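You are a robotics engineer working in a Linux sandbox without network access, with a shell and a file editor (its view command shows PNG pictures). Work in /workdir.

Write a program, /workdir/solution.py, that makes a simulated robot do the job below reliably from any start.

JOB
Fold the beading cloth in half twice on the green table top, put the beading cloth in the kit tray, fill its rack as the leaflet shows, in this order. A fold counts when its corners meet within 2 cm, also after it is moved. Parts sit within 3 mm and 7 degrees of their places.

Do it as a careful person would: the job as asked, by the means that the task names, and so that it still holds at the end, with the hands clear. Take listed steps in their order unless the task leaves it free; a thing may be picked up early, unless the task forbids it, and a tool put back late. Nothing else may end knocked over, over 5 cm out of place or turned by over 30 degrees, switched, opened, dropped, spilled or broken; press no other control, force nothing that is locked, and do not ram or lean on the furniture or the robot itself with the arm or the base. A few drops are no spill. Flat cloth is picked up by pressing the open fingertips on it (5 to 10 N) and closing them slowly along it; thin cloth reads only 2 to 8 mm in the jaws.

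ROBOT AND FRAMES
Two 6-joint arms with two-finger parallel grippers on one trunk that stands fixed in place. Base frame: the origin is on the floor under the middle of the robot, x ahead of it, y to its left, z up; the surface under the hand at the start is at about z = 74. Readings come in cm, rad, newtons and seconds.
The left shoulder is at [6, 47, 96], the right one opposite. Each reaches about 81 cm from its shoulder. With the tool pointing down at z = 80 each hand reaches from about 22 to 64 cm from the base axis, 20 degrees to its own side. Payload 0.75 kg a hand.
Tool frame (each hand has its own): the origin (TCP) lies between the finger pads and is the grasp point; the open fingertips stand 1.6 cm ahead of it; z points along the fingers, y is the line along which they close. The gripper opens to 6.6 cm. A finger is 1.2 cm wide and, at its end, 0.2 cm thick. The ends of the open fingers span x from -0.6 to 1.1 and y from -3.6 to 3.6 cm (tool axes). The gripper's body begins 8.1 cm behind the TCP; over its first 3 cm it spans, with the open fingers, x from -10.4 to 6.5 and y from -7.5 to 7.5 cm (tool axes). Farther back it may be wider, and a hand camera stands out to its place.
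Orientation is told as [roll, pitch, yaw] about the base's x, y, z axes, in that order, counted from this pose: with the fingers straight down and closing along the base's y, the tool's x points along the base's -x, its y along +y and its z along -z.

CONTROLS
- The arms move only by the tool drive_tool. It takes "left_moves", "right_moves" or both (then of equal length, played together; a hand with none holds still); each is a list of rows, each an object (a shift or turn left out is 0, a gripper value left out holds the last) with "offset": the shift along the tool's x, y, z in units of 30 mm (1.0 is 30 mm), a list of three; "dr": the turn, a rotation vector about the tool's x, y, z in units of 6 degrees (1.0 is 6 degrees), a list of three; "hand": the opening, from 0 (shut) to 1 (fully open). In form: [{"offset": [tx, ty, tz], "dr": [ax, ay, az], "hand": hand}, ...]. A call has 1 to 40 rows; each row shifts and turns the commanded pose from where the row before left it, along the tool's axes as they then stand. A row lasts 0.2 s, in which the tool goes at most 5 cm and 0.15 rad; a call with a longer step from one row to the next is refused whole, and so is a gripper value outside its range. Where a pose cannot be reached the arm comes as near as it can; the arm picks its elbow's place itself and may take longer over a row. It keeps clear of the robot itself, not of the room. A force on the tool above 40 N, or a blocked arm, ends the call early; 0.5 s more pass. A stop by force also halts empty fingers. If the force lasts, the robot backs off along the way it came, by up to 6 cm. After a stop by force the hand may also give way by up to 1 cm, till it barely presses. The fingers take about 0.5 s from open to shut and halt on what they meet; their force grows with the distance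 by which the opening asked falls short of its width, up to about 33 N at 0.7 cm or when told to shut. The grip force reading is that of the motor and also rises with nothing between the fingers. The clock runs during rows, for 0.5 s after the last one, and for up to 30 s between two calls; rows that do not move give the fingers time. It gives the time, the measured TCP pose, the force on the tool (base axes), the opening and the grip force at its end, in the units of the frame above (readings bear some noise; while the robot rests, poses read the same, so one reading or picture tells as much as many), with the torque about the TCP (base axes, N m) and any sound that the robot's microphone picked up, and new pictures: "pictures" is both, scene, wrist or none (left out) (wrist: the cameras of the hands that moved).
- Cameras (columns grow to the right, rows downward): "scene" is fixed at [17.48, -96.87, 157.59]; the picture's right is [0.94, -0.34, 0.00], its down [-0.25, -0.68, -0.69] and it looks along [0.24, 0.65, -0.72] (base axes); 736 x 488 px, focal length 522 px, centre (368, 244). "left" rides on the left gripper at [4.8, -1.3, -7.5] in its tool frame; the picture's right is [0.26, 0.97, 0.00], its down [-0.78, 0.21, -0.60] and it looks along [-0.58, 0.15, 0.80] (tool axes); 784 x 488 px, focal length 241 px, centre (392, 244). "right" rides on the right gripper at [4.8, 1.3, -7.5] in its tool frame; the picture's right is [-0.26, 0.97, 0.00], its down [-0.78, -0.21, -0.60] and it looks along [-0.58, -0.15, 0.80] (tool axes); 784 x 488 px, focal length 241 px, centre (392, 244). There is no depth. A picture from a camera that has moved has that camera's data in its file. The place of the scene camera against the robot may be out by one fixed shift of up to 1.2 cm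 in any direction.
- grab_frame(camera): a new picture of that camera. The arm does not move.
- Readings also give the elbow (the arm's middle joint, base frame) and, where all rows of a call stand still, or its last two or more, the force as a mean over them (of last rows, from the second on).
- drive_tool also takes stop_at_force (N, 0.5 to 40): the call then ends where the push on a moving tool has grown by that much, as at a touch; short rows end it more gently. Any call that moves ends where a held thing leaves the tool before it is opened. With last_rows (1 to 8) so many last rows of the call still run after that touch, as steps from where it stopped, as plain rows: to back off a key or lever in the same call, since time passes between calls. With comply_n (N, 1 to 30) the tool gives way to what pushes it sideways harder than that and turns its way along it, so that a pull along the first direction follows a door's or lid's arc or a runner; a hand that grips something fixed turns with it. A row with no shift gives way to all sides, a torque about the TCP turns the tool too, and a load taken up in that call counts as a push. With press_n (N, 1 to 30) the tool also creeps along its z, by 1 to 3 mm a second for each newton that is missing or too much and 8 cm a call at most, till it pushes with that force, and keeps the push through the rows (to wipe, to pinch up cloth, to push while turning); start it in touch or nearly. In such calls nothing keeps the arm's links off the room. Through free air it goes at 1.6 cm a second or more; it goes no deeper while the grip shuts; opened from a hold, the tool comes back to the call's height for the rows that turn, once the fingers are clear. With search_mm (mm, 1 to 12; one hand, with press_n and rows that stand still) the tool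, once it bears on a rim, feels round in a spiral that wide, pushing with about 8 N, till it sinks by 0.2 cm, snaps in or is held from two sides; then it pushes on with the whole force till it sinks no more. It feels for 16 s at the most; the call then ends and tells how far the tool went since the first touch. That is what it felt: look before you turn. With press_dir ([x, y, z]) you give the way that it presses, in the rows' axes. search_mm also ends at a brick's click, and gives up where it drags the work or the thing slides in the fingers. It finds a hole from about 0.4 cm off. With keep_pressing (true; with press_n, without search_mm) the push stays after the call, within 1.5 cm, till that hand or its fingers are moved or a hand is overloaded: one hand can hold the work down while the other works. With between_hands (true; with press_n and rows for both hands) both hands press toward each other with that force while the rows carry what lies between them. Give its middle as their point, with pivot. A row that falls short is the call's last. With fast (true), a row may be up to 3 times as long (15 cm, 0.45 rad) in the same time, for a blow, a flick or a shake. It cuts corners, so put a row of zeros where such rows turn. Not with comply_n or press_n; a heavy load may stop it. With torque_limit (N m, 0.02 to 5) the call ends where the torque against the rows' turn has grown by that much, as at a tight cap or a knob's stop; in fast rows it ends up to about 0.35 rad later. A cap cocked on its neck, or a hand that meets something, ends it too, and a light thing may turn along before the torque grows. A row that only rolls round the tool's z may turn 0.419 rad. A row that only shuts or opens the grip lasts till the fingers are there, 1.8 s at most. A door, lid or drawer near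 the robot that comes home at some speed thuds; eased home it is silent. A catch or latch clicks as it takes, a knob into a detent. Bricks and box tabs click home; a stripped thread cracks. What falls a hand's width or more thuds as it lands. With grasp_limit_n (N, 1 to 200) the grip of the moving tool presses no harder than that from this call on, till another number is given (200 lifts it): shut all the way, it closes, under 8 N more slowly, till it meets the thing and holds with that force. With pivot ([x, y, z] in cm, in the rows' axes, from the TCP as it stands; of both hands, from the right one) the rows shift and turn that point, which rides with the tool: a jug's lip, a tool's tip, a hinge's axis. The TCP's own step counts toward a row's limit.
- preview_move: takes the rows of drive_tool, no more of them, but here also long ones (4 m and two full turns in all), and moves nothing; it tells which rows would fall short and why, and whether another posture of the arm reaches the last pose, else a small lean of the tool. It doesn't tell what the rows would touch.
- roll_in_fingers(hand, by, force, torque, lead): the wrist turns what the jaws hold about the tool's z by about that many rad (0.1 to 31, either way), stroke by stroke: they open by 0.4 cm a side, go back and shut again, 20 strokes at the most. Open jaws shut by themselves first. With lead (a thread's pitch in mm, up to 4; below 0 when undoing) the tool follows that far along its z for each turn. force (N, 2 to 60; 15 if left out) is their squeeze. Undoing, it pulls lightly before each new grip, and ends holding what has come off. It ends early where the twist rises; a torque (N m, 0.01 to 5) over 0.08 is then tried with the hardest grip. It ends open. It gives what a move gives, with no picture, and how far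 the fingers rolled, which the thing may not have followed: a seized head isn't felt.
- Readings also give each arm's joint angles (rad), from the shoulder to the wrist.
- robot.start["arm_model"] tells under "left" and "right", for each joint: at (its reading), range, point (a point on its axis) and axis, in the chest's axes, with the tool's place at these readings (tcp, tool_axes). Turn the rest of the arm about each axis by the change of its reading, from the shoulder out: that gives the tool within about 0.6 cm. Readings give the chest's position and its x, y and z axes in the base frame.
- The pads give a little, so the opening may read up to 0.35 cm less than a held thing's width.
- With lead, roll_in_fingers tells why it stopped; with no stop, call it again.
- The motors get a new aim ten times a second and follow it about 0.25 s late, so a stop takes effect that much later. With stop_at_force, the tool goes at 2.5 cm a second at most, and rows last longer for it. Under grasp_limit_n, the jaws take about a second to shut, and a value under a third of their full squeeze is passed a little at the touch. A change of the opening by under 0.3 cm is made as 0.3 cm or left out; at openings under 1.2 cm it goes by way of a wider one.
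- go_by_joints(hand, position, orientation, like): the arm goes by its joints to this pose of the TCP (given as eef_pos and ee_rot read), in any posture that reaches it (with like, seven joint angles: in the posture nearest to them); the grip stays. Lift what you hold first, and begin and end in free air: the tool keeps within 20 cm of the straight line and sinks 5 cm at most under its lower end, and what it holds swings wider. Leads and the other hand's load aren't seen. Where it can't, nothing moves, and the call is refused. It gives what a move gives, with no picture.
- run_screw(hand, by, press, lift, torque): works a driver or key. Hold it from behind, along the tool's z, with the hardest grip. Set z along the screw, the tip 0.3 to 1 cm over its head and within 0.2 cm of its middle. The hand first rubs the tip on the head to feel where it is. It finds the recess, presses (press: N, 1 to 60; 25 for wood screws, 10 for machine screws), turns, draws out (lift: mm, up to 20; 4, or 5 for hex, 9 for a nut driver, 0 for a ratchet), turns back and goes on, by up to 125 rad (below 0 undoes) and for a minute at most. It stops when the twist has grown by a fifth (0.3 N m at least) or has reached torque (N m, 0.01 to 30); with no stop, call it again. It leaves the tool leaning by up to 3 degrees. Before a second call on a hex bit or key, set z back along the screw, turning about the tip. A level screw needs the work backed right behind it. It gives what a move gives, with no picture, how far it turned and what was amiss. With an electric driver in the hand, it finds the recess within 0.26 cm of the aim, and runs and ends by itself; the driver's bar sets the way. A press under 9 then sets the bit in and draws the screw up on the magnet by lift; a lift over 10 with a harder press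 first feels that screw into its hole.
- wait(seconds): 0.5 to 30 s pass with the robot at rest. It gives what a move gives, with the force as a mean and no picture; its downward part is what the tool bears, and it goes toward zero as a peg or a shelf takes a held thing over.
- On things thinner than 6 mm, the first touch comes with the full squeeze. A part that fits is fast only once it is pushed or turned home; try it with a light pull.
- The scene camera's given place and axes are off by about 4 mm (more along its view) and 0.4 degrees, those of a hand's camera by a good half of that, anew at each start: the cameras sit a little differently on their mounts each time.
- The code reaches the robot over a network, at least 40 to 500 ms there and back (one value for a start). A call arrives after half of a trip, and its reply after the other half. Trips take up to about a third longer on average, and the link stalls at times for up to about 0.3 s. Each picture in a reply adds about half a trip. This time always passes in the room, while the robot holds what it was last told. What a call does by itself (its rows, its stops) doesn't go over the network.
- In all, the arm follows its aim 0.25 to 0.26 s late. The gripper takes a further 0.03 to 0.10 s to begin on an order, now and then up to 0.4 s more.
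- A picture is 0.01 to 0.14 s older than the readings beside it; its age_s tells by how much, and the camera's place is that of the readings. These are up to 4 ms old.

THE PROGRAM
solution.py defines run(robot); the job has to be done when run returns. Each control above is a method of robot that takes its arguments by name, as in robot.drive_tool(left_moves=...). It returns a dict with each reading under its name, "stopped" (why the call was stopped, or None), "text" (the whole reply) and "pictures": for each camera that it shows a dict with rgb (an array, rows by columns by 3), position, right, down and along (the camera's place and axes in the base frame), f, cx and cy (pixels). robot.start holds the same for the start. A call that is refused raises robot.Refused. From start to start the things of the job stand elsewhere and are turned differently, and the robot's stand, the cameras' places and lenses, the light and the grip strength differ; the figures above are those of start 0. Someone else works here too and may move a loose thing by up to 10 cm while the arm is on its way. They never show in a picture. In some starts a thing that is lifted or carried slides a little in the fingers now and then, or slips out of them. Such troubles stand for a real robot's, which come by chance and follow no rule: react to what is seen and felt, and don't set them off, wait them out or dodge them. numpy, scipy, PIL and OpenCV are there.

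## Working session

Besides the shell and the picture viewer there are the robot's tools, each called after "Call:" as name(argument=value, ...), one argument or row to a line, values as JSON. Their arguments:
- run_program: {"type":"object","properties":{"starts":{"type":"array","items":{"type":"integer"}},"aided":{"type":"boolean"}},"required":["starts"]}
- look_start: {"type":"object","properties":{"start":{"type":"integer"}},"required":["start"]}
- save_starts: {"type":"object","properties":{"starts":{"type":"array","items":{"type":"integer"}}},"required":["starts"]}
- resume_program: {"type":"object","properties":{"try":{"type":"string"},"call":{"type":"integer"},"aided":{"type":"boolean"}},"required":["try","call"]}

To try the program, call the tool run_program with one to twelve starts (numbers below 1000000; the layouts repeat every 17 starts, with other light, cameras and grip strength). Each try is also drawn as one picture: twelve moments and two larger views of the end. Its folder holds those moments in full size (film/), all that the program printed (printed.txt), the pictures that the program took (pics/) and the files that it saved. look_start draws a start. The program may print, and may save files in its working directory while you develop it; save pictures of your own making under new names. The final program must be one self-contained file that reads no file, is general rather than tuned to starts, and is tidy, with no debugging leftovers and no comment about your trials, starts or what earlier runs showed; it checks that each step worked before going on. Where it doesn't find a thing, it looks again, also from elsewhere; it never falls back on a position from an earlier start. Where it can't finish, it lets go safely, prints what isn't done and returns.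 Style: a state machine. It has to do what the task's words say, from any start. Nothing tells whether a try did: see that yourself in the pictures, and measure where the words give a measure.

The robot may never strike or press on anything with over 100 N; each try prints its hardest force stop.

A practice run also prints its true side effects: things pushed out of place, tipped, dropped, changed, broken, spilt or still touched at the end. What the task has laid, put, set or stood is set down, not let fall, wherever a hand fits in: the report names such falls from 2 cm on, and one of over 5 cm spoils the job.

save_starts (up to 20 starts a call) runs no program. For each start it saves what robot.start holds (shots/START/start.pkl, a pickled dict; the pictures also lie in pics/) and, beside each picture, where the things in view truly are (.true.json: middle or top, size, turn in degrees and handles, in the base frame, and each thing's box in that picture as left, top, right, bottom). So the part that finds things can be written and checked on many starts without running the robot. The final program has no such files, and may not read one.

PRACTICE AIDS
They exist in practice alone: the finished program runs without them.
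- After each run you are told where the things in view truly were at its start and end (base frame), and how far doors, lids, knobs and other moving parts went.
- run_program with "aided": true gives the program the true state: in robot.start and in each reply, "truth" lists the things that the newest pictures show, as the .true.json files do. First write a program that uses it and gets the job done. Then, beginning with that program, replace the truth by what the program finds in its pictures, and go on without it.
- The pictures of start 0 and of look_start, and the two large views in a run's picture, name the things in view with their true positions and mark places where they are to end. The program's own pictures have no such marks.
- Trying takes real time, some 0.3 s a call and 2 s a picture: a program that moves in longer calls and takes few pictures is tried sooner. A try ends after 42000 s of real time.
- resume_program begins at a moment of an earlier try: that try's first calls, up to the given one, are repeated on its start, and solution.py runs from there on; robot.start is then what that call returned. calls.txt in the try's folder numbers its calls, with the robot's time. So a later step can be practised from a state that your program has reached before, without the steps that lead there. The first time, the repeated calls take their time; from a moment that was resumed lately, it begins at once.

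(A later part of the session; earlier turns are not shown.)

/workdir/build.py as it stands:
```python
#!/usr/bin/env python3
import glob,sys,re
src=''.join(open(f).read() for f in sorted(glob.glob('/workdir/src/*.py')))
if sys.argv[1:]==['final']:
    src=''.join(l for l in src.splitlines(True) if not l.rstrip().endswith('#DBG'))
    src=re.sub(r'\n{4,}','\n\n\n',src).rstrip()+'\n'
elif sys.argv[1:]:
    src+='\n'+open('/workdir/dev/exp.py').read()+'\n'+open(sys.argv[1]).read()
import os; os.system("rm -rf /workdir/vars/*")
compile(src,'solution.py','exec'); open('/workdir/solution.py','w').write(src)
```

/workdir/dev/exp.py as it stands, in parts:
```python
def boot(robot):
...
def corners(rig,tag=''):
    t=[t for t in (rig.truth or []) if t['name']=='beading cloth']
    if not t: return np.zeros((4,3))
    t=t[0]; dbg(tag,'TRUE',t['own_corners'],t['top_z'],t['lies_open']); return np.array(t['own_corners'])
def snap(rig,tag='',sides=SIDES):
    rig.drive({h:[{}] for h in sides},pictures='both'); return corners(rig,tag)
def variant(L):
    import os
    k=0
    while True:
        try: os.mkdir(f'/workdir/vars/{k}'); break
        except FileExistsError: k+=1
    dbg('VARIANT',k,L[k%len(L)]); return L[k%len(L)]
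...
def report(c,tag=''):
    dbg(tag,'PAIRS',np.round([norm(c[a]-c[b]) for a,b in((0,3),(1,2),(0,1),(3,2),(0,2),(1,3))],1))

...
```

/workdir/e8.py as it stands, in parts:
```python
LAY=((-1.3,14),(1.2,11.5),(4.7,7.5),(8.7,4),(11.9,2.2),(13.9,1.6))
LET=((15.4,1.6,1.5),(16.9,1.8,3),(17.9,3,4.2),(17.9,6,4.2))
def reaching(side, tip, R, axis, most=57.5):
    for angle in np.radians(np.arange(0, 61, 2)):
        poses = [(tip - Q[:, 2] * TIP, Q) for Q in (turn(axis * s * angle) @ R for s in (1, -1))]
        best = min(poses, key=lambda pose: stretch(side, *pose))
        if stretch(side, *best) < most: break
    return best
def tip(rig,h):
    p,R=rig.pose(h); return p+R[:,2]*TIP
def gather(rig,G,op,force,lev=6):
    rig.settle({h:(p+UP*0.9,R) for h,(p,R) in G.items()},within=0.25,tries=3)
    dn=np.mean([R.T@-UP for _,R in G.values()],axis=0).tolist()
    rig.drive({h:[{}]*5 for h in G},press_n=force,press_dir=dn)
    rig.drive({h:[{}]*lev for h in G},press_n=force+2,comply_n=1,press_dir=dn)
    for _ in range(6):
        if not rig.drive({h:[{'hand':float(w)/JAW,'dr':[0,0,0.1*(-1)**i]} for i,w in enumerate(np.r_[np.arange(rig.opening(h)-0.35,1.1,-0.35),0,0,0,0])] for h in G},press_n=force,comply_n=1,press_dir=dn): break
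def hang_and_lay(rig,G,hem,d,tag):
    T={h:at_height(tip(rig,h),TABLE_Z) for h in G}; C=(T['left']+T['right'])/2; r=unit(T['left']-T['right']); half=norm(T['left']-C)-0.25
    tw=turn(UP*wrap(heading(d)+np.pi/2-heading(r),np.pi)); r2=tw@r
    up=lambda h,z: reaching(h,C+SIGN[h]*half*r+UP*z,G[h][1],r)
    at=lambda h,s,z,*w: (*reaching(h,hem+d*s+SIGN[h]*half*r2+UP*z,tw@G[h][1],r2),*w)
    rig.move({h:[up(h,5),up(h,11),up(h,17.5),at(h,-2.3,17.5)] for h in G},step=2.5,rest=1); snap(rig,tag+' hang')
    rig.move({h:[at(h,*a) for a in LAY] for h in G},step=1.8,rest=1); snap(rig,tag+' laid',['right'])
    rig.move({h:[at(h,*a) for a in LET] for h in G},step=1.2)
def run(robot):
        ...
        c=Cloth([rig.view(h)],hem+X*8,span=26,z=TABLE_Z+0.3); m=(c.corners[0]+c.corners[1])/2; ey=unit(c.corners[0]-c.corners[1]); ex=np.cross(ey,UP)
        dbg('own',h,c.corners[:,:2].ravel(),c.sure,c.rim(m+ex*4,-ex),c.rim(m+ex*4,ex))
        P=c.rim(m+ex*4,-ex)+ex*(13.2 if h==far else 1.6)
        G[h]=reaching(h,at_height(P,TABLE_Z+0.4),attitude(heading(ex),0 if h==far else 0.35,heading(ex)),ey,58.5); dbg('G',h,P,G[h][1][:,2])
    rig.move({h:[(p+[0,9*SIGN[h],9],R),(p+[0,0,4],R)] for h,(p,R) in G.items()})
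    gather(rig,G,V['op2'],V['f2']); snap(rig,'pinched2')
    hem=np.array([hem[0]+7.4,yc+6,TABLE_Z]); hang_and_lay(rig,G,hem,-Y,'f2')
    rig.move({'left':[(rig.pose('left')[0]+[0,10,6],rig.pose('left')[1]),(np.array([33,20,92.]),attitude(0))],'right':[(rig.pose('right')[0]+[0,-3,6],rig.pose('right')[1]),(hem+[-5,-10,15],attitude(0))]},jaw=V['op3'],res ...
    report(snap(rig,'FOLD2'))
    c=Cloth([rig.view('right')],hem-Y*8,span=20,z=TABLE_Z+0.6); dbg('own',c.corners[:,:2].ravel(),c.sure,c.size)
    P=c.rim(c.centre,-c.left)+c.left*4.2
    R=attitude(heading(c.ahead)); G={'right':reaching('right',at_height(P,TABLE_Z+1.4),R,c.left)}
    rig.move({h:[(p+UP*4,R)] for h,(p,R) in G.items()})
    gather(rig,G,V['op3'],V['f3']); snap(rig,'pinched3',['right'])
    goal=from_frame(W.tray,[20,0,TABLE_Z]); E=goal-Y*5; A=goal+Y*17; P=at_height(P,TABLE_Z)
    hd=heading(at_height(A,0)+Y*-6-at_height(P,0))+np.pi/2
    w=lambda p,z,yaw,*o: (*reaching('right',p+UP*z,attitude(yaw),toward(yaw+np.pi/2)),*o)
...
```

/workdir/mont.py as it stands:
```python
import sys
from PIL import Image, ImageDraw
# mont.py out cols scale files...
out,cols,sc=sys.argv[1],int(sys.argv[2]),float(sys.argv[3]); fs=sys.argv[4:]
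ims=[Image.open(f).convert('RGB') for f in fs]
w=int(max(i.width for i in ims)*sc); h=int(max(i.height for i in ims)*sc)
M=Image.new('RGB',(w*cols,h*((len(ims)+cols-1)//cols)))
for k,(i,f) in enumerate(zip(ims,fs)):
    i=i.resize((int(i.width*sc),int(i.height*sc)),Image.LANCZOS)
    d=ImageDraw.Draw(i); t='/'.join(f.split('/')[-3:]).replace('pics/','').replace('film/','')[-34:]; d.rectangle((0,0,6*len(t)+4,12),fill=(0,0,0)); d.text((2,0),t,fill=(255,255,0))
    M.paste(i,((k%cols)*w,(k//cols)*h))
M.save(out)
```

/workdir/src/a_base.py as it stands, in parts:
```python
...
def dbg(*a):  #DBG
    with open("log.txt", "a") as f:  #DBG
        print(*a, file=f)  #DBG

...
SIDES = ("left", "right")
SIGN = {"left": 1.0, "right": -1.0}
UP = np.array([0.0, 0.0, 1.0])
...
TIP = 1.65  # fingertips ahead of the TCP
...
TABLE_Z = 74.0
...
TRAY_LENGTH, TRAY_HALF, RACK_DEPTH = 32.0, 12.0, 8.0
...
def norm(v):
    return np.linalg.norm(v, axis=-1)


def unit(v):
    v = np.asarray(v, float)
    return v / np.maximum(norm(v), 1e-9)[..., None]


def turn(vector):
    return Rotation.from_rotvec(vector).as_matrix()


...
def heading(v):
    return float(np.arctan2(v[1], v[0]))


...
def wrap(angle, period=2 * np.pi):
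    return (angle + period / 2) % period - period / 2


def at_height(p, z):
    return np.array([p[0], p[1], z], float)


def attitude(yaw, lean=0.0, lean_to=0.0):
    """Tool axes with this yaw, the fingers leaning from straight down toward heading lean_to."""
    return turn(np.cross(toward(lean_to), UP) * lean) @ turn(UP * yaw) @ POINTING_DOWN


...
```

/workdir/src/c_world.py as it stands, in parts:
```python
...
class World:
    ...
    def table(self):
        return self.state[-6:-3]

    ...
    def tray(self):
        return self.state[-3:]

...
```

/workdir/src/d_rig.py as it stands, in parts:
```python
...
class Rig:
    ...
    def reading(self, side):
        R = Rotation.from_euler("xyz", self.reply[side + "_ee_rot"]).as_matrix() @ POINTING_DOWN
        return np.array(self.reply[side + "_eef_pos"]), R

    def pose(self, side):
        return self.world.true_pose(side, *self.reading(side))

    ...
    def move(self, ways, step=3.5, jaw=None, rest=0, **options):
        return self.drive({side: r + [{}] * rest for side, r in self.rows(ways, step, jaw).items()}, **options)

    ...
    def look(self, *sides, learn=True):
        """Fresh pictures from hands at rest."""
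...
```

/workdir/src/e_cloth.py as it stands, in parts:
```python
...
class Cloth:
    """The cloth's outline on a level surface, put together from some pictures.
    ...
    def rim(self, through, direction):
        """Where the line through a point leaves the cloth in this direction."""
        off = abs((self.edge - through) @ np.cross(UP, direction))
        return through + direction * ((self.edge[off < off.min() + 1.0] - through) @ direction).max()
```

Call:
run_program(
  starts=[0,1,2,6],
  aided=true,
)

```text
start 0: the program ran to its end; ended at 97 s after 45 calls; force stops 0; side effects: none; picture: runs/015_start0/film.png
truly, at the start (base frame, cm): beading cloth middle [44.0, -3.5, 74.1], its own corners [[25.8, 11.6, 74.1], [28.9, -20.6, 74.1], [61.1, -18.0, 74.1], [58.0, 14.2, 74.1]], 100% lying open; green table top top [54.5, -2.0, 74.0], turned -90.0 degrees; kit tray top [50.0, -35.5, 74.5], turned -90.0 degrees; sample tube middle [43.9, 29.5, 77.2], turned -24.0 degrees; sample tube middle [60.3, 28.6, 77.2], turned 61.0 degrees; sample tube middle [33.1, 22.4, 77.2], turned 148.0 degrees; needle case middle [43.4, 19.3, 77.2], turned -96.0 degrees; thread bobbin middle [27.0, 18.9, 75.1], turned 99.0 degrees; thread bobbin middle [48.9, 23.3, 75.1], turned 152.0 degrees; beeswax cake middle [55.8, 21.7, 75.7], turned -166.0 degrees; kit tray middle [46.0, -35.5, 77.5], turned -90.0 degrees
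truly, at the end (base frame, cm): beading cloth middle [49.9, -32.5, 75.5], its own corners [[42.6, -27.1, 74.6], [49.4, -21.1, 75.7], [52.3, -20.2, 75.6], [51.4, -23.4, 77.0]], 32% lying open; green table top top [54.5, -2.0, 74.0], turned -90.0 degrees; kit tray top [50.0, -35.5, 74.5], turned -90.0 degrees; sample tube middle [43.9, 29.5, 77.2], turned -24.0 degrees; sample tube middle [60.3, 28.6, 77.2], turned 61.0 degrees; sample tube middle [33.1, 22.4, 77.2], turned 148.0 degrees; needle case middle [43.4, 19.3, 77.2], turned -96.0 degrees; thread bobbin middle [27.0, 18.9, 75.1], turned 99.0 degrees; thread bobbin middle [48.9, 23.3, 75.1], turned 152.0 degrees; beeswax cake middle [55.8, 21.7, 75.7], turned -166.0 degrees; kit tray middle [46.0, -35.5, 77.5], turned -90.0 degrees; leaflet middle [74.0, -37.3, 87.3], turned -91.0 degrees

start 1: the program ran to its end; ended at 97 s after 46 calls; force stops 0; side effects: none; picture: runs/015_start1/film.png
truly, at the start (base frame, cm): beading cloth middle [43.1, -0.8, 74.1], its own corners [[25.3, 14.8, 74.1], [27.6, -17.5, 74.1], [59.9, -15.7, 74.1], [57.5, 16.5, 74.1]], 100% lying open; green table top top [54.5, -2.0, 74.0], turned -90.0 degrees; kit tray top [50.0, -35.5, 74.5], turned -90.0 degrees; sample tube middle [45.4, 28.0, 77.2], turned -21.0 degrees; sample tube middle [46.6, 37.7, 77.2], turned -137.0 degrees; sample tube middle [60.1, 34.9, 77.2], turned 57.0 degrees; needle case middle [29.8, 27.4, 77.2], turned -75.0 degrees; thread bobbin middle [39.8, 34.6, 75.1], turned -140.0 degrees; thread bobbin middle [30.2, 40.5, 75.1], turned 169.0 degrees; beeswax cake middle [35.4, 22.7, 75.7], turned -44.0 degrees; kit tray middle [46.0, -35.5, 77.5], turned -90.0 degrees
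truly, at the end (base frame, cm): beading cloth middle [49.1, -35.9, 75.3], its own corners [[38.6, -31.7, 74.6], [44.1, -24.8, 74.6], [45.2, -27.9, 74.8], [39.8, -31.7, 74.6]], 29% lying open; green table top top [54.5, -2.0, 74.0], turned -90.0 degrees; kit tray top [50.0, -35.5, 74.5], turned -90.0 degrees; sample tube middle [45.4, 28.0, 77.2], turned -21.0 degrees; sample tube middle [46.6, 37.7, 77.2], turned -137.0 degrees; sample tube middle [60.1, 34.9, 77.2], turned 57.0 degrees; needle case middle [29.8, 27.4, 77.2], turned -75.0 degrees; thread bobbin middle [39.8, 34.6, 75.1], turned -140.0 degrees; thread bobbin middle [30.2, 40.5, 75.1], turned 169.0 degrees; beeswax cake middle [35.4, 22.7, 75.7], turned -44.0 degrees; kit tray middle [46.0, -35.5, 77.5], turned -90.0 degrees; leaflet middle [74.1, -39.2, 87.3], turned -89.0 degrees

start 2: the program ran to its end; ended at 93 s after 46 calls; force stops 0; side effects: none; picture: runs/015_start2/film.png
truly, at the start (base frame, cm): beading cloth middle [38.9, 1.9, 74.1], its own corners [[21.8, 18.2, 74.1], [22.9, -14.2, 74.1], [55.2, -13.7, 74.1], [54.1, 18.6, 74.1]], 100% lying open; green table top top [49.5, 3.0, 74.0], turned -90.0 degrees; kit tray top [45.0, -30.5, 74.5], turned -90.0 degrees; sample tube middle [32.9, 26.0, 77.2], turned 72.0 degrees; sample tube middle [52.4, 30.8, 77.2], turned -77.0 degrees; sample tube middle [32.3, 40.4, 77.2], turned -54.0 degrees; needle case middle [37.2, 35.8, 77.2], turned -64.0 degrees; thread bobbin middle [37.5, 29.0, 75.1], turned 85.0 degrees; thread bobbin middle [44.9, 41.6, 75.1], turned 65.0 degrees; beeswax cake middle [36.6, 55.4, 75.7], turned 62.0 degrees; kit tray middle [41.0, -30.5, 77.5], turned -90.0 degrees
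truly, at the end (base frame, cm): beading cloth middle [44.5, -28.7, 75.7], its own corners [[34.0, -25.3, 74.6], [34.7, -21.9, 74.7], [43.2, -19.3, 74.6], [50.6, -20.3, 75.6]], 30% lying open; green table top top [49.5, 3.0, 74.0], turned -90.0 degrees; kit tray top [45.0, -30.5, 74.5], turned -90.0 degrees; sample tube middle [32.9, 26.0, 77.2], turned 72.0 degrees; sample tube middle [52.4, 30.8, 77.2], turned -77.0 degrees; sample tube middle [32.3, 40.4, 77.2], turned -54.0 degrees; needle case middle [37.2, 35.8, 77.2], turned -64.0 degrees; thread bobbin middle [37.5, 29.0, 75.1], turned 85.0 degrees; thread bobbin middle [44.9, 41.6, 75.1], turned 65.0 degrees; beeswax cake middle [36.6, 55.4, 75.7], turned 62.0 degrees; kit tray middle [41.0, -30.5, 77.5], turned -90.0 degrees; leaflet middle [69.4, -31.2, 87.3], turned -91.0 degrees

start 6: the program ran to its end; ended at 94 s after 45 calls; force stops 0; side effects: none; picture: runs/015_start6/film.png
truly, at the start (base frame, cm): beading cloth middle [49.6, 0.8, 74.1], its own corners [[32.3, 16.8, 74.1], [33.8, -15.5, 74.1], [66.1, -14.5, 74.1], [64.5, 17.7, 74.1]], 100% lying open; green table top top [59.5, 3.0, 74.0], turned -90.0 degrees; kit tray top [55.0, -30.5, 74.5], turned -90.0 degrees; sample tube middle [60.6, 35.7, 77.2], turned -172.0 degrees; sample tube middle [32.8, 32.9, 77.2], turned -83.0 degrees; sample tube middle [41.4, 51.8, 77.2], turned -52.0 degrees; needle case middle [38.1, 35.2, 77.2], turned -90.0 degrees; thread bobbin middle [56.8, 44.3, 75.1], turned 25.0 degrees; thread bobbin middle [52.5, 27.3, 75.1], turned -8.0 degrees; beeswax cake middle [34.6, 40.2, 75.7], turned -114.0 degrees; kit tray middle [51.0, -30.5, 77.5], turned -90.0 degrees
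truly, at the end (base frame, cm): beading cloth middle [54.6, -30.1, 75.4], its own corners [[49.7, -23.3, 75.3], [48.7, -20.1, 74.6], [48.4, -20.2, 74.7], [50.7, -22.6, 75.1]], 25% lying open; green table top top [59.5, 3.0, 74.0], turned -90.0 degrees; kit tray top [55.0, -30.5, 74.5], turned -90.0 degrees; sample tube middle [60.6, 35.7, 77.2], turned -172.0 degrees; sample tube middle [32.8, 32.9, 77.2], turned -83.0 degrees; sample tube middle [41.4, 51.8, 77.2], turned -52.0 degrees; needle case middle [38.1, 35.2, 77.2], turned -90.0 degrees; thread bobbin middle [56.8, 44.3, 75.1], turned 25.0 degrees; thread bobbin middle [52.5, 27.3, 75.1], turned -8.0 degrees; beeswax cake middle [34.6, 40.2, 75.7], turned -114.0 degrees; kit tray middle [51.0, -30.5, 77.5], turned -90.0 degrees; leaflet middle [78.8, -32.4, 87.3], turned -90.0 degrees
```

```bash
cd /workdir; for d in runs/015_*; do echo $d; grep -E "VARIANT|PAIRS|TRUE" $d/log.txt | sed 's/, 74.1\]/]/g' | cut -c1-130 ; done
```

```text
runs/015_start0
VARIANT 0 {'op2': 4.2, 'f2': 6, 'op3': 4.2, 'f3': 6}
 TRUE [[25.8, 11.6], [28.9, -20.6], [61.1, -18.0], [58.0, 14.2]] 74.3 1.0
pinched1 TRUE [[27.8, 11.7], [31.1, -20.5], [59.2, -18.2], [55.7, 13.9]] 75.7 0.91
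f1 hang TRUE [[27.6, 12.8, 76.2], [27.0, -19.5, 76.5], [27.4, -20.5, 76.4], [27.6, 11.8, 76.0]] 92.3 0.1
f1 laid TRUE [[27.8, 12.4], [28.2, -19.5, 74.3], [28.9, -20.6], [31.6, 10.3]] 76.4 0.5
FOLD1 TRUE [[27.7, 12.3], [28.2, -19.5, 74.2], [28.9, -20.5], [31.6, 10.3]] 75.7 0.52
 PAIRS [ 4.4  1.2 31.8 30.9 32.8 30. ]
pinched2 TRUE [[27.7, 9.6], [29.5, -19.0, 74.2], [30.2, -20.5], [31.3, 8.1]] 76.4 0.45
f2 hang TRUE [[36.4, 8.1], [40.4, -2.9, 74.3], [43.7, -4.2], [35.1, 4.8]] 91.3 0.18
f2 laid TRUE [[32.3, 3.3], [42.2, -7.5, 74.2], [45.5, -7.9], [39.4, 5.6]] 78.2 0.27
FOLD2 TRUE [[32.4, 2.0], [42.4, -8.8], [45.7, -9.1], [40.5, 4.8]] 78.1 0.28
 PAIRS [ 8.6  3.3 14.7 14.8 17.3 13.7]
pinched3 TRUE [[32.2, 1.4], [42.3, -9.9], [45.6, -10.1], [40.9, 4.1]] 77.7 0.28
carry TRUE [[33.9, -13.2], [45.6, -17.7], [48.5, -16.0], [41.6, -5.9, 74.4]] 79.8 0.26
over TRUE [[42.6, -27.2, 74.6], [49.4, -21.1, 75.7], [52.3, -20.3, 75.5], [51.4, -23.4, 77.0]] 78.2 0.31
END TRUE [[42.6, -27.1, 74.6], [49.4, -21.1, 75.7], [52.3, -20.2, 75.6], [51.4, -23.4, 77.0]] 78.2 0.32
 PAIRS [ 9.8  3.   9.1  3.6 11.9  3.3]
runs/015_start1
VARIANT 3 {'op2': 4.6, 'f2': 10, 'op3': 5.0, 'f3': 10}
 TRUE [[25.3, 14.8], [27.6, -17.5], [59.9, -15.7], [57.5, 16.5]] 74.3 1.0
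pinched1 TRUE [[27.5, 14.8], [29.6, -17.5], [57.9, -16.1], [55.3, 16.1]] 76.2 0.91
f1 hang TRUE [[27.4, 12.6, 75.4], [26.8, -19.7, 76.0], [27.2, -20.6, 76.0], [27.5, 11.7, 75.5]] 91.9 0.11
f1 laid TRUE [[28.3, 12.8], [28.4, -19.3, 74.2], [29.0, -20.2], [32.4, 11.3]] 76.3 0.5
FOLD1 TRUE [[28.4, 12.8], [28.3, -19.3], [29.0, -20.2], [32.3, 11.3]] 75.7 0.51
 PAIRS [ 4.2  1.1 32.1 31.7 33.  30.9]
pinched2 TRUE [[27.0, 8.8], [29.5, -18.6, 74.2], [30.4, -19.6], [31.5, 8.7]] 76.7 0.41
f2 hang TRUE [[27.6, 6.5, 76.5], [32.2, 2.2, 74.4], [33.7, 1.4], [30.6, 6.0, 76.2]] 91.1 0.12
f2 laid TRUE [[26.3, 0.2], [32.2, 0.3], [33.4, -0.6], [29.8, -0.6]] 78.8 0.26
FOLD2 TRUE [[25.7, -2.0], [32.2, 0.0], [33.2, 1.7], [29.3, -3.4]] 77.2 0.29
 PAIRS [3.9 2.  6.8 6.4 8.4 4.5]
pinched3 TRUE [[26.6, -2.4], [32.8, -0.7], [33.9, 1.0], [29.7, -4.0]] 78.3 0.26
carry TRUE [[32.1, -20.8], [35.4, -13.7], [36.2, -14.5, 74.3], [35.5, -20.7]] 81.4 0.24
over TRUE [[38.6, -31.7, 74.6], [44.1, -24.9, 74.6], [45.3, -28.0, 74.8], [39.9, -31.7, 74.6]] 78.9 0.28
END TRUE [[38.6, -31.7, 74.6], [44.1, -24.8, 74.6], [45.2, -27.9, 74.8], [39.8, -31.7, 74.6]] 78.0 0.29
 PAIRS [1.2 3.3 8.8 6.6 7.6 8.1]
runs/015_start2
VARIANT 2 {'op2': 4.2, 'f2': 6, 'op3': 4.2, 'f3': 6}
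 TRUE [[21.8, 18.2], [22.9, -14.2], [55.2, -13.7], [54.1, 18.6]] 74.3 1.0
pinched1 TRUE [[23.6, 18.1], [25.0, -14.3], [53.2, -13.7], [51.6, 18.6]] 75.7 0.91
f1 hang TRUE [[27.6, 21.5, 76.3], [26.6, -10.9, 75.7], [26.9, -11.7, 75.9], [27.8, 20.5, 76.5]] 92.0 0.1
f1 laid TRUE [[28.6, 21.6], [28.2, -10.8, 74.2], [28.8, -11.4], [31.2, 20.8]] 76.5 0.5
FOLD1 TRUE [[28.6, 21.6], [28.2, -10.8, 74.2], [28.7, -11.4], [31.2, 20.8]] 75.5 0.52
 PAIRS [ 2.7  0.8 32.4 32.3 33.  31.7]
pinched2 TRUE [[29.6, 20.4], [27.6, -8.0, 74.2], [28.2, -9.0], [32.5, 20.7]] 76.6 0.45
f2 hang TRUE [[29.6, 14.0, 75.4], [28.2, 11.4, 75.6], [37.7, 3.9], [44.5, 15.0]] 91.1 0.16
f2 laid TRUE [[29.3, 10.4], [29.5, 7.9], [38.3, -1.1], [46.7, 13.4]] 77.7 0.29
FOLD2 TRUE [[28.9, 8.5], [29.4, 6.0], [38.2, -3.3], [48.9, 11.0]] 77.5 0.31
 PAIRS [20.2 12.8  2.5 17.9 15.  20.1]
pinched3 TRUE [[30.6, 7.8], [29.7, 5.8], [38.4, -3.4, 74.0], [48.4, 10.4]] 77.8 0.28
carry TRUE [[30.4, -9.0, 74.5], [30.0, -6.8, 74.8], [38.5, -16.4], [46.1, -3.3]] 80.0 0.24
over TRUE [[34.7, -25.4, 74.6], [34.6, -21.9, 74.7], [43.0, -19.7, 74.6], [50.3, -20.6, 75.9]] 77.9 0.29
END TRUE [[34.0, -25.3, 74.6], [34.7, -21.9, 74.7], [43.2, -19.3, 74.6], [50.6, -20.3, 75.6]] 78.1 0.3
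 PAIRS [17.4  8.9  3.5  7.5 11.  16. ]
runs/015_start6
VARIANT 1 {'op2': 4.6, 'f2': 10, 'op3': 5.0, 'f3': 10}
 TRUE [[32.3, 16.8], [33.8, -15.5], [66.1, -14.5], [64.5, 17.7]] 74.3 1.0
pinched1 TRUE [[34.2, 16.8], [36.1, -15.5], [64.3, -14.5], [62.2, 17.8]] 75.7 0.92
f1 hang TRUE [[30.5, 21.4, 76.6], [28.8, -10.9, 75.8], [29.1, -11.9, 76.0], [30.5, 20.3, 76.7]] 92.2 0.11
f1 laid TRUE [[30.1, 21.5, 74.3], [30.0, -10.9, 74.3], [30.3, -11.8], [30.4, 20.5]] 76.3 0.5
FOLD1 TRUE [[30.1, 21.4, 74.3], [29.9, -10.9, 74.3], [30.3, -11.8], [30.4, 20.4]] 75.5 0.54
 PAIRS [ 1.1  1.  32.3 32.2 33.2 31.3]
pinched2 TRUE [[31.8, 20.4, 74.3], [29.4, -8.3, 74.2], [29.6, -8.8], [31.9, 19.5]] 76.1 0.46
f2 hang TRUE [[33.8, 14.7, 74.8], [30.0, 9.4, 75.4], [29.9, 9.5, 74.5], [33.3, 14.2, 74.5]] 90.9 0.14
f2 laid TRUE [[31.5, 9.8], [30.6, 1.8, 74.3], [30.6, 1.3], [32.7, 10.3]] 77.0 0.22
FOLD2 TRUE [[31.2, 8.1], [30.5, -0.3, 74.3], [30.5, -0.9], [32.5, 8.5]] 77.2 0.23
 PAIRS [1.4 0.6 8.4 9.6 9.  9. ]
pinched3 TRUE [[32.2, 6.9], [30.8, -0.7, 74.3], [30.9, -1.3], [33.1, 7.6]] 77.7 0.19
carry TRUE [[40.3, -10.7, 77.3], [38.0, -11.6], [37.7, -11.0, 74.3], [40.8, -9.6, 77.4]] 80.7 0.18
over TRUE [[49.8, -23.7, 75.3], [48.7, -20.1, 74.6], [48.5, -20.3, 74.8], [50.8, -22.7, 75.2]] 79.0 0.23
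END TRUE [[49.7, -23.3, 75.3], [48.7, -20.1, 74.6], [48.4, -20.2, 74.7], [50.7, -22.6, 75.1]] 77.8 0.25
 PAIRS [1.2 0.3 3.4 3.3 3.4 3.2]
```

```bash
cd /workdir; awk '/FOLD1/{f=1} f' runs/015_start6/log.txt | grep -v "view\|settle" | cut -c1-175 | head -26; ls runs/015_start6/pics | grep png | tr '\n' ' '
```

```text
FOLD1 TRUE [[30.1, 21.4, 74.3], [29.9, -10.9, 74.3], [30.3, -11.8, 74.1], [30.4, 20.4, 74.1]] 75.5 0.54
 PAIRS [ 1.1  1.  32.3 32.2 33.2 31.3]
own left [ 29.93  21.4   31.58 -11.6   46.28 -12.35  46.04  20.2 ] [ True False False  True] [28.98  4.81 74.3 ] [42.03  5.46 74.3 ]
G left [42.17  5.47 74.3 ] [ 0.  0. -1.]
own right [ 32.48  21.55  30.01 -11.69  46.13 -11.83  46.61  21.12] [False  True  True  True] [28.96  5.1  74.3 ] [41.57  4.16 74.3 ]
G right [30.55  4.98 74.3 ] [ 0.34 -0.03 -0.94]
  [18] t40.0 w233 n7 l [42.34  5.63 81.38] -0.92 F1.3 T0.06 o4.58 g0.1 r [30.67  4.82 81.34] 0.82 F0.8 T-0.06 o4.62 g0.1 
  [19] t41.6 w236 n5 l [42.91  5.2  78.79] -1.51 F2.2 T-0.02 o4.58 g0.0 r [30.47  5.16 78.32] 0.91 F2.8 T0.12 o4.62 g0.0 
  [20] t43.2 w242 n5 l [42.27  5.46 77.12] 0.08 F2.6 T-0.01 o4.58 g0.1 r [29.92  4.98 76.97] 0.19 F2.3 T0.06 o4.62 g0.0 
  [21] t45.3 w262 n5 l [42.11  5.25 75.8 ] -0.27 F12.4 T-0.36 o4.6 g0.6 r [30.44  5.53 76.19] 1.09 F9.4 T0.31 o4.56 g0.5 press_n press_dir 
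  [22] t47.2 w284 n6 l [42.12  5.24 75.79] -0.27 F14.7 T-0.33 o4.62 g0.3 r [30.65  5.79 76.17] 1.41 F13.6 T0.23 o4.58 g1.1 press_n comply_n press_dir 
  [23] t50.6 w333 n14 l [42.01  5.18 75.78] -0.05 F12.3 T-0.01 o0.38 g7.7 r [31.15  5.86 76.12] 1.46 F11.3 T-0.08 o0.5 g5.6 press_n comply_n press_dir 
  [24] t51.4 w348 n1 l [42.01  5.18 75.78] -0.05 F12.0 T0.00 o0.38 g7.4 r [31.15  5.86 76.12] 1.46 F10.8 T-0.10 o0.5 g5.4 pictures 
pinched2 TRUE [[31.8, 20.4, 74.3], [29.4, -8.3, 74.2], [29.6, -8.8, 74.1], [31.9, 19.5, 74.1]] 76.1 0.46
  [25] t54.6 w381 n12 l [42.57 12.16 90.98] 1.67 F-0.9 T-0.01 o0.18 g33.2 r [32.93 11.47 90.56] 21.20 F0.1 T0.17 o0.26 g32.9 
  [26] t55.4 w389 n1 l [42.57 12.16 90.99] 1.67 F0.2 T-0.03 o0.18 g33.0 r [32.93 11.47 90.56] 21.20 F0.5 T0.21 o0.26 g32.8 pictures 
f2 hang TRUE [[33.8, 14.7, 74.8], [30.0, 9.4, 75.4], [29.9, 9.5, 74.5], [33.3, 14.2, 74.5]] 90.9 0.14
  [27] t59.6 w439 n17 l [42.53 -3.28 76.28] -18.82 F5.3 T-0.21 o0.18 g32.3 r [32.57 -3.73 76.3 ] -0.76 F2.7 T-0.02 o0.24 g33.0 
  [28] t60.4 w453 n1 r [32.58 -3.74 76.3 ] -0.76 F2.8 T0.06 o0.24 g33.7 pictures 
f2 laid TRUE [[31.5, 9.8, 74.1], [30.6, 1.8, 74.3], [30.6, 1.3, 74.1], [32.7, 10.3, 74.1]] 77.0 0.22
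  [29] t63.0 w484 n9 l [41.99 -6.51 78.  ] -28.04 F-4.8 T0.06 o4.18 g0.1 r [32.42 -8.36 79.5 ] -2.24 F-5.6 T-0.10 o4.24 g0.0 
  [30] t65.8 w496 n11 l [33.28 19.92 92.85] -1.15 F-1.5 T0.10 o4.98 g0.0 r [33.12 -0.48 87.47] -1.65 F-0.9 T-0.06 o5.04 g0.1 
  [31] t66.6 w500 n1 l [33.27 19.93 92.85] -1.15 F-1.4 T0.10 o4.98 g0.0 r [33.15 -0.46 87.45] -1.65 F-0.3 T-0.07 o5.04 g0.1 pictures 
FOLD2 TRUE [[31.2, 8.1, 74.1], [30.5, -0.3, 74.3], [30.5, -0.9, 74.1], [32.5, 8.5, 74.1]] 77.2 0.23
 PAIRS [1.4 0.6 8.4 9.6 9.  9. ]
own [30.98  8.64 32.68 -8.02 46.43 -6.55 48.38  4.85] [ True  True False False] [18.6 16.5]
000_left.png 000_right.png 000_scene.png 002_left.png 002_right.png 005_left.png 005_right.png 012_left.png 012_right.png 012_scene.png 014_left.png 014_right.png 014_scene.png 016_right.png 016_scene.png 020_left.png 020_right.png 020_scene.png 029_left.png 029_right.png 029_scene.png 031_left.png 031_right.png 031_scene.png 033_right.png 033_scene.png 037_left.png 037_right.png 037_scene.png 047_right.png 047_scene.png 049_right.png 049_scene.png 051_right.png 051_scene.png 053_right.png 053_scene.png 
```

```bash
cd /workdir; P=runs/015_start6/pics; python3 mont.py v/a.png 3 0.62 $P/020_{scene,left,right}.png $P/029_{scene,left,right}.png $P/031_{scene,left,right}.png $P/033_scene.png $P/037_{scene,right}.png
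```

```text
(no output)
```

View /workdir/v/a.png

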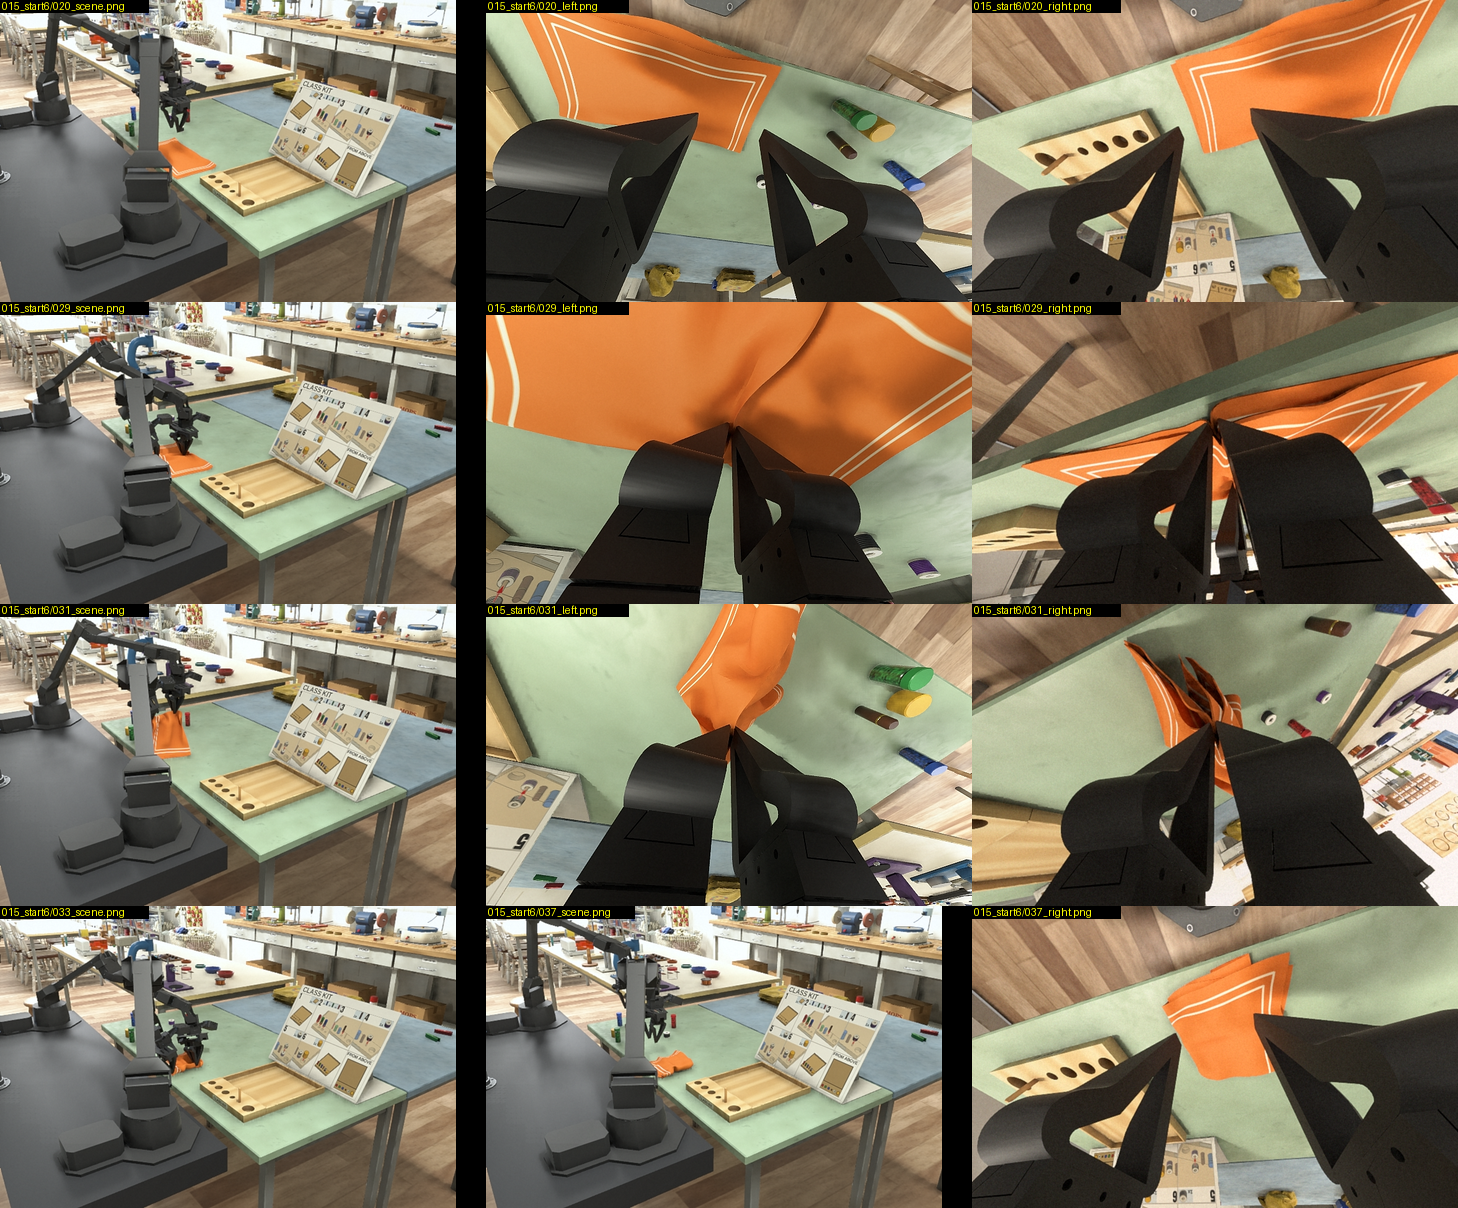

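```bash
cd /workdir
python3 - <<'E'
s=open('/workdir/e8.py').read()
a=s.index("def hang_and_lay"); 
head=s[:a].replace("LAY=((-1.3,14),(1.2,11.5),(4.7,7.5),(8.7,4),(11.9,2.2),(13.9,1.6))","LAY=((-2.5,15.8),(2,13.6),(5.5,10.2),(9,6),(12,2.8),(13.9,1.6))")
body='''
def hang_and_lay(rig,G,hem,d,tag,slack=0.1):
    T={h:at_height(tip(rig,h),TABLE_Z) for h in G}; C=(T['left']+T['right'])/2; r=unit(T['left']-T['right']); half=norm(T['left']-C)-slack
    tw=turn(UP*wrap(heading(d)+np.pi/2-heading(r),np.pi)); r2=tw@r
    up=lambda h,z: reaching(h,C+SIGN[h]*half*r+UP*z,G[h][1],r,58)
    at=lambda h,s,z,*w: (*reaching(h,hem+d*s+SIGN[h]*half*r2+UP*z,tw@G[h][1],r2),*w)
    rig.move({h:[up(h,5)] for h in G},step=2)
    for h in G: rig.aim[h]=rig.reading(h)
    rig.move({h:[up(h,11),up(h,18),at(h,-4.5,18)] for h in G},step=2.5,rest=1); snap(rig,tag+' hang'); dbg('SPAN',2*half,norm(tip(rig,'left')-tip(rig,'right')))
    rig.move({h:[at(h,*a) for a in LAY] for h in G},step=1.8,rest=1); snap(rig,tag+' laid',['right']); dbg('SPAN',2*half,norm(tip(rig,'left')-tip(rig,'right')))
    rig.move({h:[at(h,*a) for a in LET] for h in G},step=1.2)
def aim(rig,M,R0,inset,z,op):
    for _ in range(3):
        r=unit(M['left']-M['right']); d=np.cross(r,UP); yaw=heading(r)
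        rig.move({h:[reaching(h,at_height(M[h],TABLE_Z+12),turn(UP*yaw)@R0[h],d,58)] for h in SIDES},jaw=op,rest=1)
        old=dict(M); ok=True
        for h,v in zip(SIDES,rig.look(*SIDES)):
            c=Cloth([v],(old['left']+old['right'])/2,span=28,z=z[h]); a,b=np.argsort(-SIGN[h]*c.corners@r)[:2]
            m=(c.corners[a]+c.corners[b])/2; o=np.cross(UP,unit(c.corners[b]-c.corners[a])); o*=np.sign(o@r)*SIGN[h]
            M[h]=c.rim(m-o*4,o)-o*inset[h]; dbg('own',h,c.corners[[a,b],:2].ravel(),c.sure[[a,b]],M[h]); ok&=c.sure[[a,b]].all() and norm(M[h]-old[h])<2.5
        if ok: break
    r=unit(M['left']-M['right']); d=np.cross(r,UP)
    return {h:reaching(h,at_height(M[h],z[h]+0.1),turn(UP*heading(r))@R0[h],d,58.5) for h in SIDES}
def run(robot):
    V=variant([dict(op2=4.2,f2=7,op3=4.2,f3=7),dict(op2=4.6,f2=11,op3=5.0,f3=11)])
    rig=boot(robot); W=rig.world; pickle.dump(W.__dict__,open('world.pkl','wb'))
    cl=Cloth(rig.vs,at_height(W.table,0)+[-8,0,0]); corners(rig)
    M={h:cl.rim(cl.centre,SIGN[h]*cl.left)-SIGN[h]*cl.left*1.8 for h in SIDES}
    G=aim(rig,M,{'left':attitude(-np.pi),'right':attitude(0)},dict(left=1.8,right=1.8),dict(left=74.1,right=74.1),4.2)
    gather(rig,G,4.2,6); snap(rig,'pinched1')
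    lo=W.tray[1]+TRAY_HALF+17.2; yc=min(-4.5,cl.centre[1]) if lo<-4.5 else 4.2
    X=np.array([1.,0,0]); Y=np.array([0,1.,0])
    hem=np.array([max(29.5,W.table[0]-28.2),yc,TABLE_Z])
    hang_and_lay(rig,G,hem,X,'f1',0.2)
    far,near=SIDES if yc>0 else SIDES[::-1]
    M={far:hem+X*13.8,near:hem+X*0}; yaw=0 if far=='left' else np.pi
    R={far:attitude(0),near:attitude(-SIGN[near]*np.pi,0.09,0)}
    rig.move({h:[(hem+[12,14*SIGN[h],14],attitude(-SIGN[h]*np.pi/2)),(M[h]+[0,10.5*SIGN[h],14],R[h])] for h in SIDES},jaw=V['op2'])
    G=aim(rig,M,{h:turn(-UP*yaw)@R[h] for h in SIDES},{far:2.0,near:1.5},{far:74.9,near:74.3},V['op2']); report(corners(rig,'FOLD1'))
    G={h:(at_height(p,TABLE_Z+0.4+TIP),R) for h,(p,R) in G.items()}
    rig.move({h:[(p+[0,0,3],R)] for h,(p,R) in G.items()})
    gather(rig,G,V['op2'],V['f2']); snap(rig,'pinched2')
    hem=np.array([hem[0]+7.0,yc+5,TABLE_Z]); hang_and_lay(rig,G,hem,-Y,'f2',0.0)
    rig.move({h:[(rig.pose(h)[0]+[0,9*SIGN[h],7],rig.pose(h)[1])] for h in SIDES})
    if near=='right': rig.move({'right':[(rig.pose('right')[0],attitude(np.pi/2))],'left':[(np.array([38,20,92.]),attitude(0))]})
    rig.move({'left':[(np.array([33,22,92.]),attitude(0 if near=='right' else -np.pi/2))],'right':[(hem+[-5,-10,15],attitude(0))]},jaw=V['op3'],rest=1)
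'''
open('/workdir/e9.py','w').write(head+body+s[s.index("    report(snap(rig,'FOLD2'))"):])
E
./build.py e9.py
```

```text
(no output)
```

Call:
run_program(
  starts=[0,1,2,6],
  aided=true,
)

```text
start 0: the program ran to its end; ended at 104 s after 49 calls; force stops 0; side effects: none; picture: runs/016_start0/film.png
truly, at the start (base frame, cm): beading cloth middle [44.0, -3.5, 74.1], its own corners [[25.8, 11.6, 74.1], [28.9, -20.6, 74.1], [61.1, -18.0, 74.1], [58.0, 14.2, 74.1]], 100% lying open; green table top top [54.5, -2.0, 74.0], turned -90.0 degrees; kit tray top [50.0, -35.5, 74.5], turned -90.0 degrees; sample tube middle [43.9, 29.5, 77.2], turned -24.0 degrees; sample tube middle [60.3, 28.6, 77.2], turned 61.0 degrees; sample tube middle [33.1, 22.4, 77.2], turned 148.0 degrees; needle case middle [43.4, 19.3, 77.2], turned -96.0 degrees; thread bobbin middle [27.0, 18.9, 75.1], turned 99.0 degrees; thread bobbin middle [48.9, 23.3, 75.1], turned 152.0 degrees; beeswax cake middle [55.8, 21.7, 75.7], turned -166.0 degrees; kit tray middle [46.0, -35.5, 77.5], turned -90.0 degrees
truly, at the end (base frame, cm): beading cloth middle [48.9, -37.8, 75.4], its own corners [[39.7, -28.0, 74.6], [43.9, -34.8, 74.6], [43.4, -30.7, 74.6], [41.3, -27.9, 74.6]], 29% lying open; green table top top [54.5, -2.0, 74.0], turned -90.0 degrees; kit tray top [50.0, -35.5, 74.5], turned -90.0 degrees; sample tube middle [43.9, 29.5, 77.2], turned -24.0 degrees; sample tube middle [60.3, 28.6, 77.2], turned 61.0 degrees; sample tube middle [33.1, 22.4, 77.2], turned 148.0 degrees; needle case middle [43.4, 19.3, 77.2], turned -96.0 degrees; thread bobbin middle [27.0, 18.9, 75.1], turned 99.0 degrees; thread bobbin middle [48.9, 23.3, 75.1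], turned 152.0 degrees; beeswax cake middle [55.8, 21.7, 75.7], turned -166.0 degrees; kit tray middle [46.0, -35.5, 77.5], turned -90.0 degrees; leaflet middle [74.0, -37.3, 87.3], turned -91.0 degrees

start 1: the program ran to its end; ended at 101 s after 50 calls; force stops 0; side effects: none; picture: runs/016_start1/film.png
truly, at the start (base frame, cm): beading cloth middle [43.1, -0.8, 74.1], its own corners [[25.3, 14.8, 74.1], [27.6, -17.5, 74.1], [59.9, -15.7, 74.1], [57.5, 16.5, 74.1]], 100% lying open; green table top top [54.5, -2.0, 74.0], turned -90.0 degrees; kit tray top [50.0, -35.5, 74.5], turned -90.0 degrees; sample tube middle [45.4, 28.0, 77.2], turned -21.0 degrees; sample tube middle [46.6, 37.7, 77.2], turned -137.0 degrees; sample tube middle [60.1, 34.9, 77.2], turned 57.0 degrees; needle case middle [29.8, 27.4, 77.2], turned -75.0 degrees; thread bobbin middle [39.8, 34.6, 75.1], turned -140.0 degrees; thread bobbin middle [30.2, 40.5, 75.1], turned 169.0 degrees; beeswax cake middle [35.4, 22.7, 75.7], turned -44.0 degrees; kit tray middle [46.0, -35.5, 77.5], turned -90.0 degrees
truly, at the end (base frame, cm): beading cloth middle [50.1, -30.9, 75.7], its own corners [[38.7, -31.2, 74.6], [39.2, -24.6, 74.6], [54.3, -20.4, 74.1], [57.9, -20.2, 79.7]], 36% lying open; green table top top [54.5, -2.0, 74.0], turned -90.0 degrees; kit tray top [50.0, -35.5, 74.5], turned -90.0 degrees; sample tube middle [45.4, 28.0, 77.2], turned -21.0 degrees; sample tube middle [46.6, 37.7, 77.2], turned -137.0 degrees; sample tube middle [60.1, 34.9, 77.2], turned 57.0 degrees; needle case middle [29.8, 27.4, 77.2], turned -75.0 degrees; thread bobbin middle [39.8, 34.6, 75.1], turned -140.0 degrees; thread bobbin middle [30.2, 40.5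, 75.1], turned 169.0 degrees; beeswax cake middle [35.4, 22.7, 75.7], turned -44.0 degrees; kit tray middle [46.0, -35.5, 77.5], turned -90.0 degrees; leaflet middle [74.1, -39.2, 87.3], turned -89.0 degrees

start 2: the program ran to its end; ended at 101 s after 50 calls; force stops 0; side effects: none; picture: runs/016_start2/film.png
truly, at the start (base frame, cm): beading cloth middle [38.9, 1.9, 74.1], its own corners [[21.8, 18.2, 74.1], [22.9, -14.2, 74.1], [55.2, -13.7, 74.1], [54.1, 18.6, 74.1]], 100% lying open; green table top top [49.5, 3.0, 74.0], turned -90.0 degrees; kit tray top [45.0, -30.5, 74.5], turned -90.0 degrees; sample tube middle [32.9, 26.0, 77.2], turned 72.0 degrees; sample tube middle [52.4, 30.8, 77.2], turned -77.0 degrees; sample tube middle [32.3, 40.4, 77.2], turned -54.0 degrees; needle case middle [37.2, 35.8, 77.2], turned -64.0 degrees; thread bobbin middle [37.5, 29.0, 75.1], turned 85.0 degrees; thread bobbin middle [44.9, 41.6, 75.1], turned 65.0 degrees; beeswax cake middle [36.6, 55.4, 75.7], turned 62.0 degrees; kit tray middle [41.0, -30.5, 77.5], turned -90.0 degrees
truly, at the end (base frame, cm): beading cloth middle [43.2, -28.5, 75.1], its own corners [[34.2, -23.9, 74.6], [36.9, -19.1, 76.1], [37.4, -17.7, 76.5], [35.5, -23.2, 74.7]], 31% lying open; green table top top [49.5, 3.0, 74.0], turned -90.0 degrees; kit tray top [45.0, -30.5, 74.5], turned -90.0 degrees; sample tube middle [32.9, 26.0, 77.2], turned 72.0 degrees; sample tube middle [52.4, 30.8, 77.2], turned -77.0 degrees; sample tube middle [32.3, 40.4, 77.2], turned -54.0 degrees; needle case middle [37.2, 35.8, 77.2], turned -64.0 degrees; thread bobbin middle [37.5, 29.0, 75.1], turned 85.0 degrees; thread bobbin middle [44.9, 41.6, 75.1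], turned 65.0 degrees; beeswax cake middle [36.6, 55.4, 75.7], turned 62.0 degrees; kit tray middle [41.0, -30.5, 77.5], turned -90.0 degrees; leaflet middle [69.4, -31.2, 87.3], turned -91.0 degrees

start 6: the program ran to its end; ended at 109 s after 54 calls; force stops 0; side effects: none; picture: runs/016_start6/film.png
truly, at the start (base frame, cm): beading cloth middle [49.6, 0.8, 74.1], its own corners [[32.3, 16.8, 74.1], [33.8, -15.5, 74.1], [66.1, -14.5, 74.1], [64.5, 17.7, 74.1]], 100% lying open; green table top top [59.5, 3.0, 74.0], turned -90.0 degrees; kit tray top [55.0, -30.5, 74.5], turned -90.0 degrees; sample tube middle [60.6, 35.7, 77.2], turned -172.0 degrees; sample tube middle [32.8, 32.9, 77.2], turned -83.0 degrees; sample tube middle [41.4, 51.8, 77.2], turned -52.0 degrees; needle case middle [38.1, 35.2, 77.2], turned -90.0 degrees; thread bobbin middle [56.8, 44.3, 75.1], turned 25.0 degrees; thread bobbin middle [52.5, 27.3, 75.1], turned -8.0 degrees; beeswax cake middle [34.6, 40.2, 75.7], turned -114.0 degrees; kit tray middle [51.0, -30.5, 77.5], turned -90.0 degrees
truly, at the end (base frame, cm): beading cloth middle [56.7, -29.9, 75.3], its own corners [[44.6, -24.6, 74.7], [45.3, -23.1, 74.6], [60.7, -19.2, 74.6], [62.9, -19.1, 75.6]], 30% lying open; green table top top [59.5, 3.0, 74.0], turned -90.0 degrees; kit tray top [55.0, -30.5, 74.5], turned -90.0 degrees; sample tube middle [60.6, 35.7, 77.2], turned -172.0 degrees; sample tube middle [32.8, 32.9, 77.2], turned -83.0 degrees; sample tube middle [41.4, 51.8, 77.2], turned -52.0 degrees; needle case middle [38.1, 35.2, 77.2], turned -90.0 degrees; thread bobbin middle [56.8, 44.3, 75.1], turned 25.0 degrees; thread bobbin middle [52.5, 27.3, 75.1],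 turned -8.0 degrees; beeswax cake middle [34.6, 40.2, 75.7], turned -114.0 degrees; kit tray middle [51.0, -30.5, 77.5], turned -90.0 degrees; leaflet middle [78.8, -32.4, 87.3], turned -90.0 degrees
```

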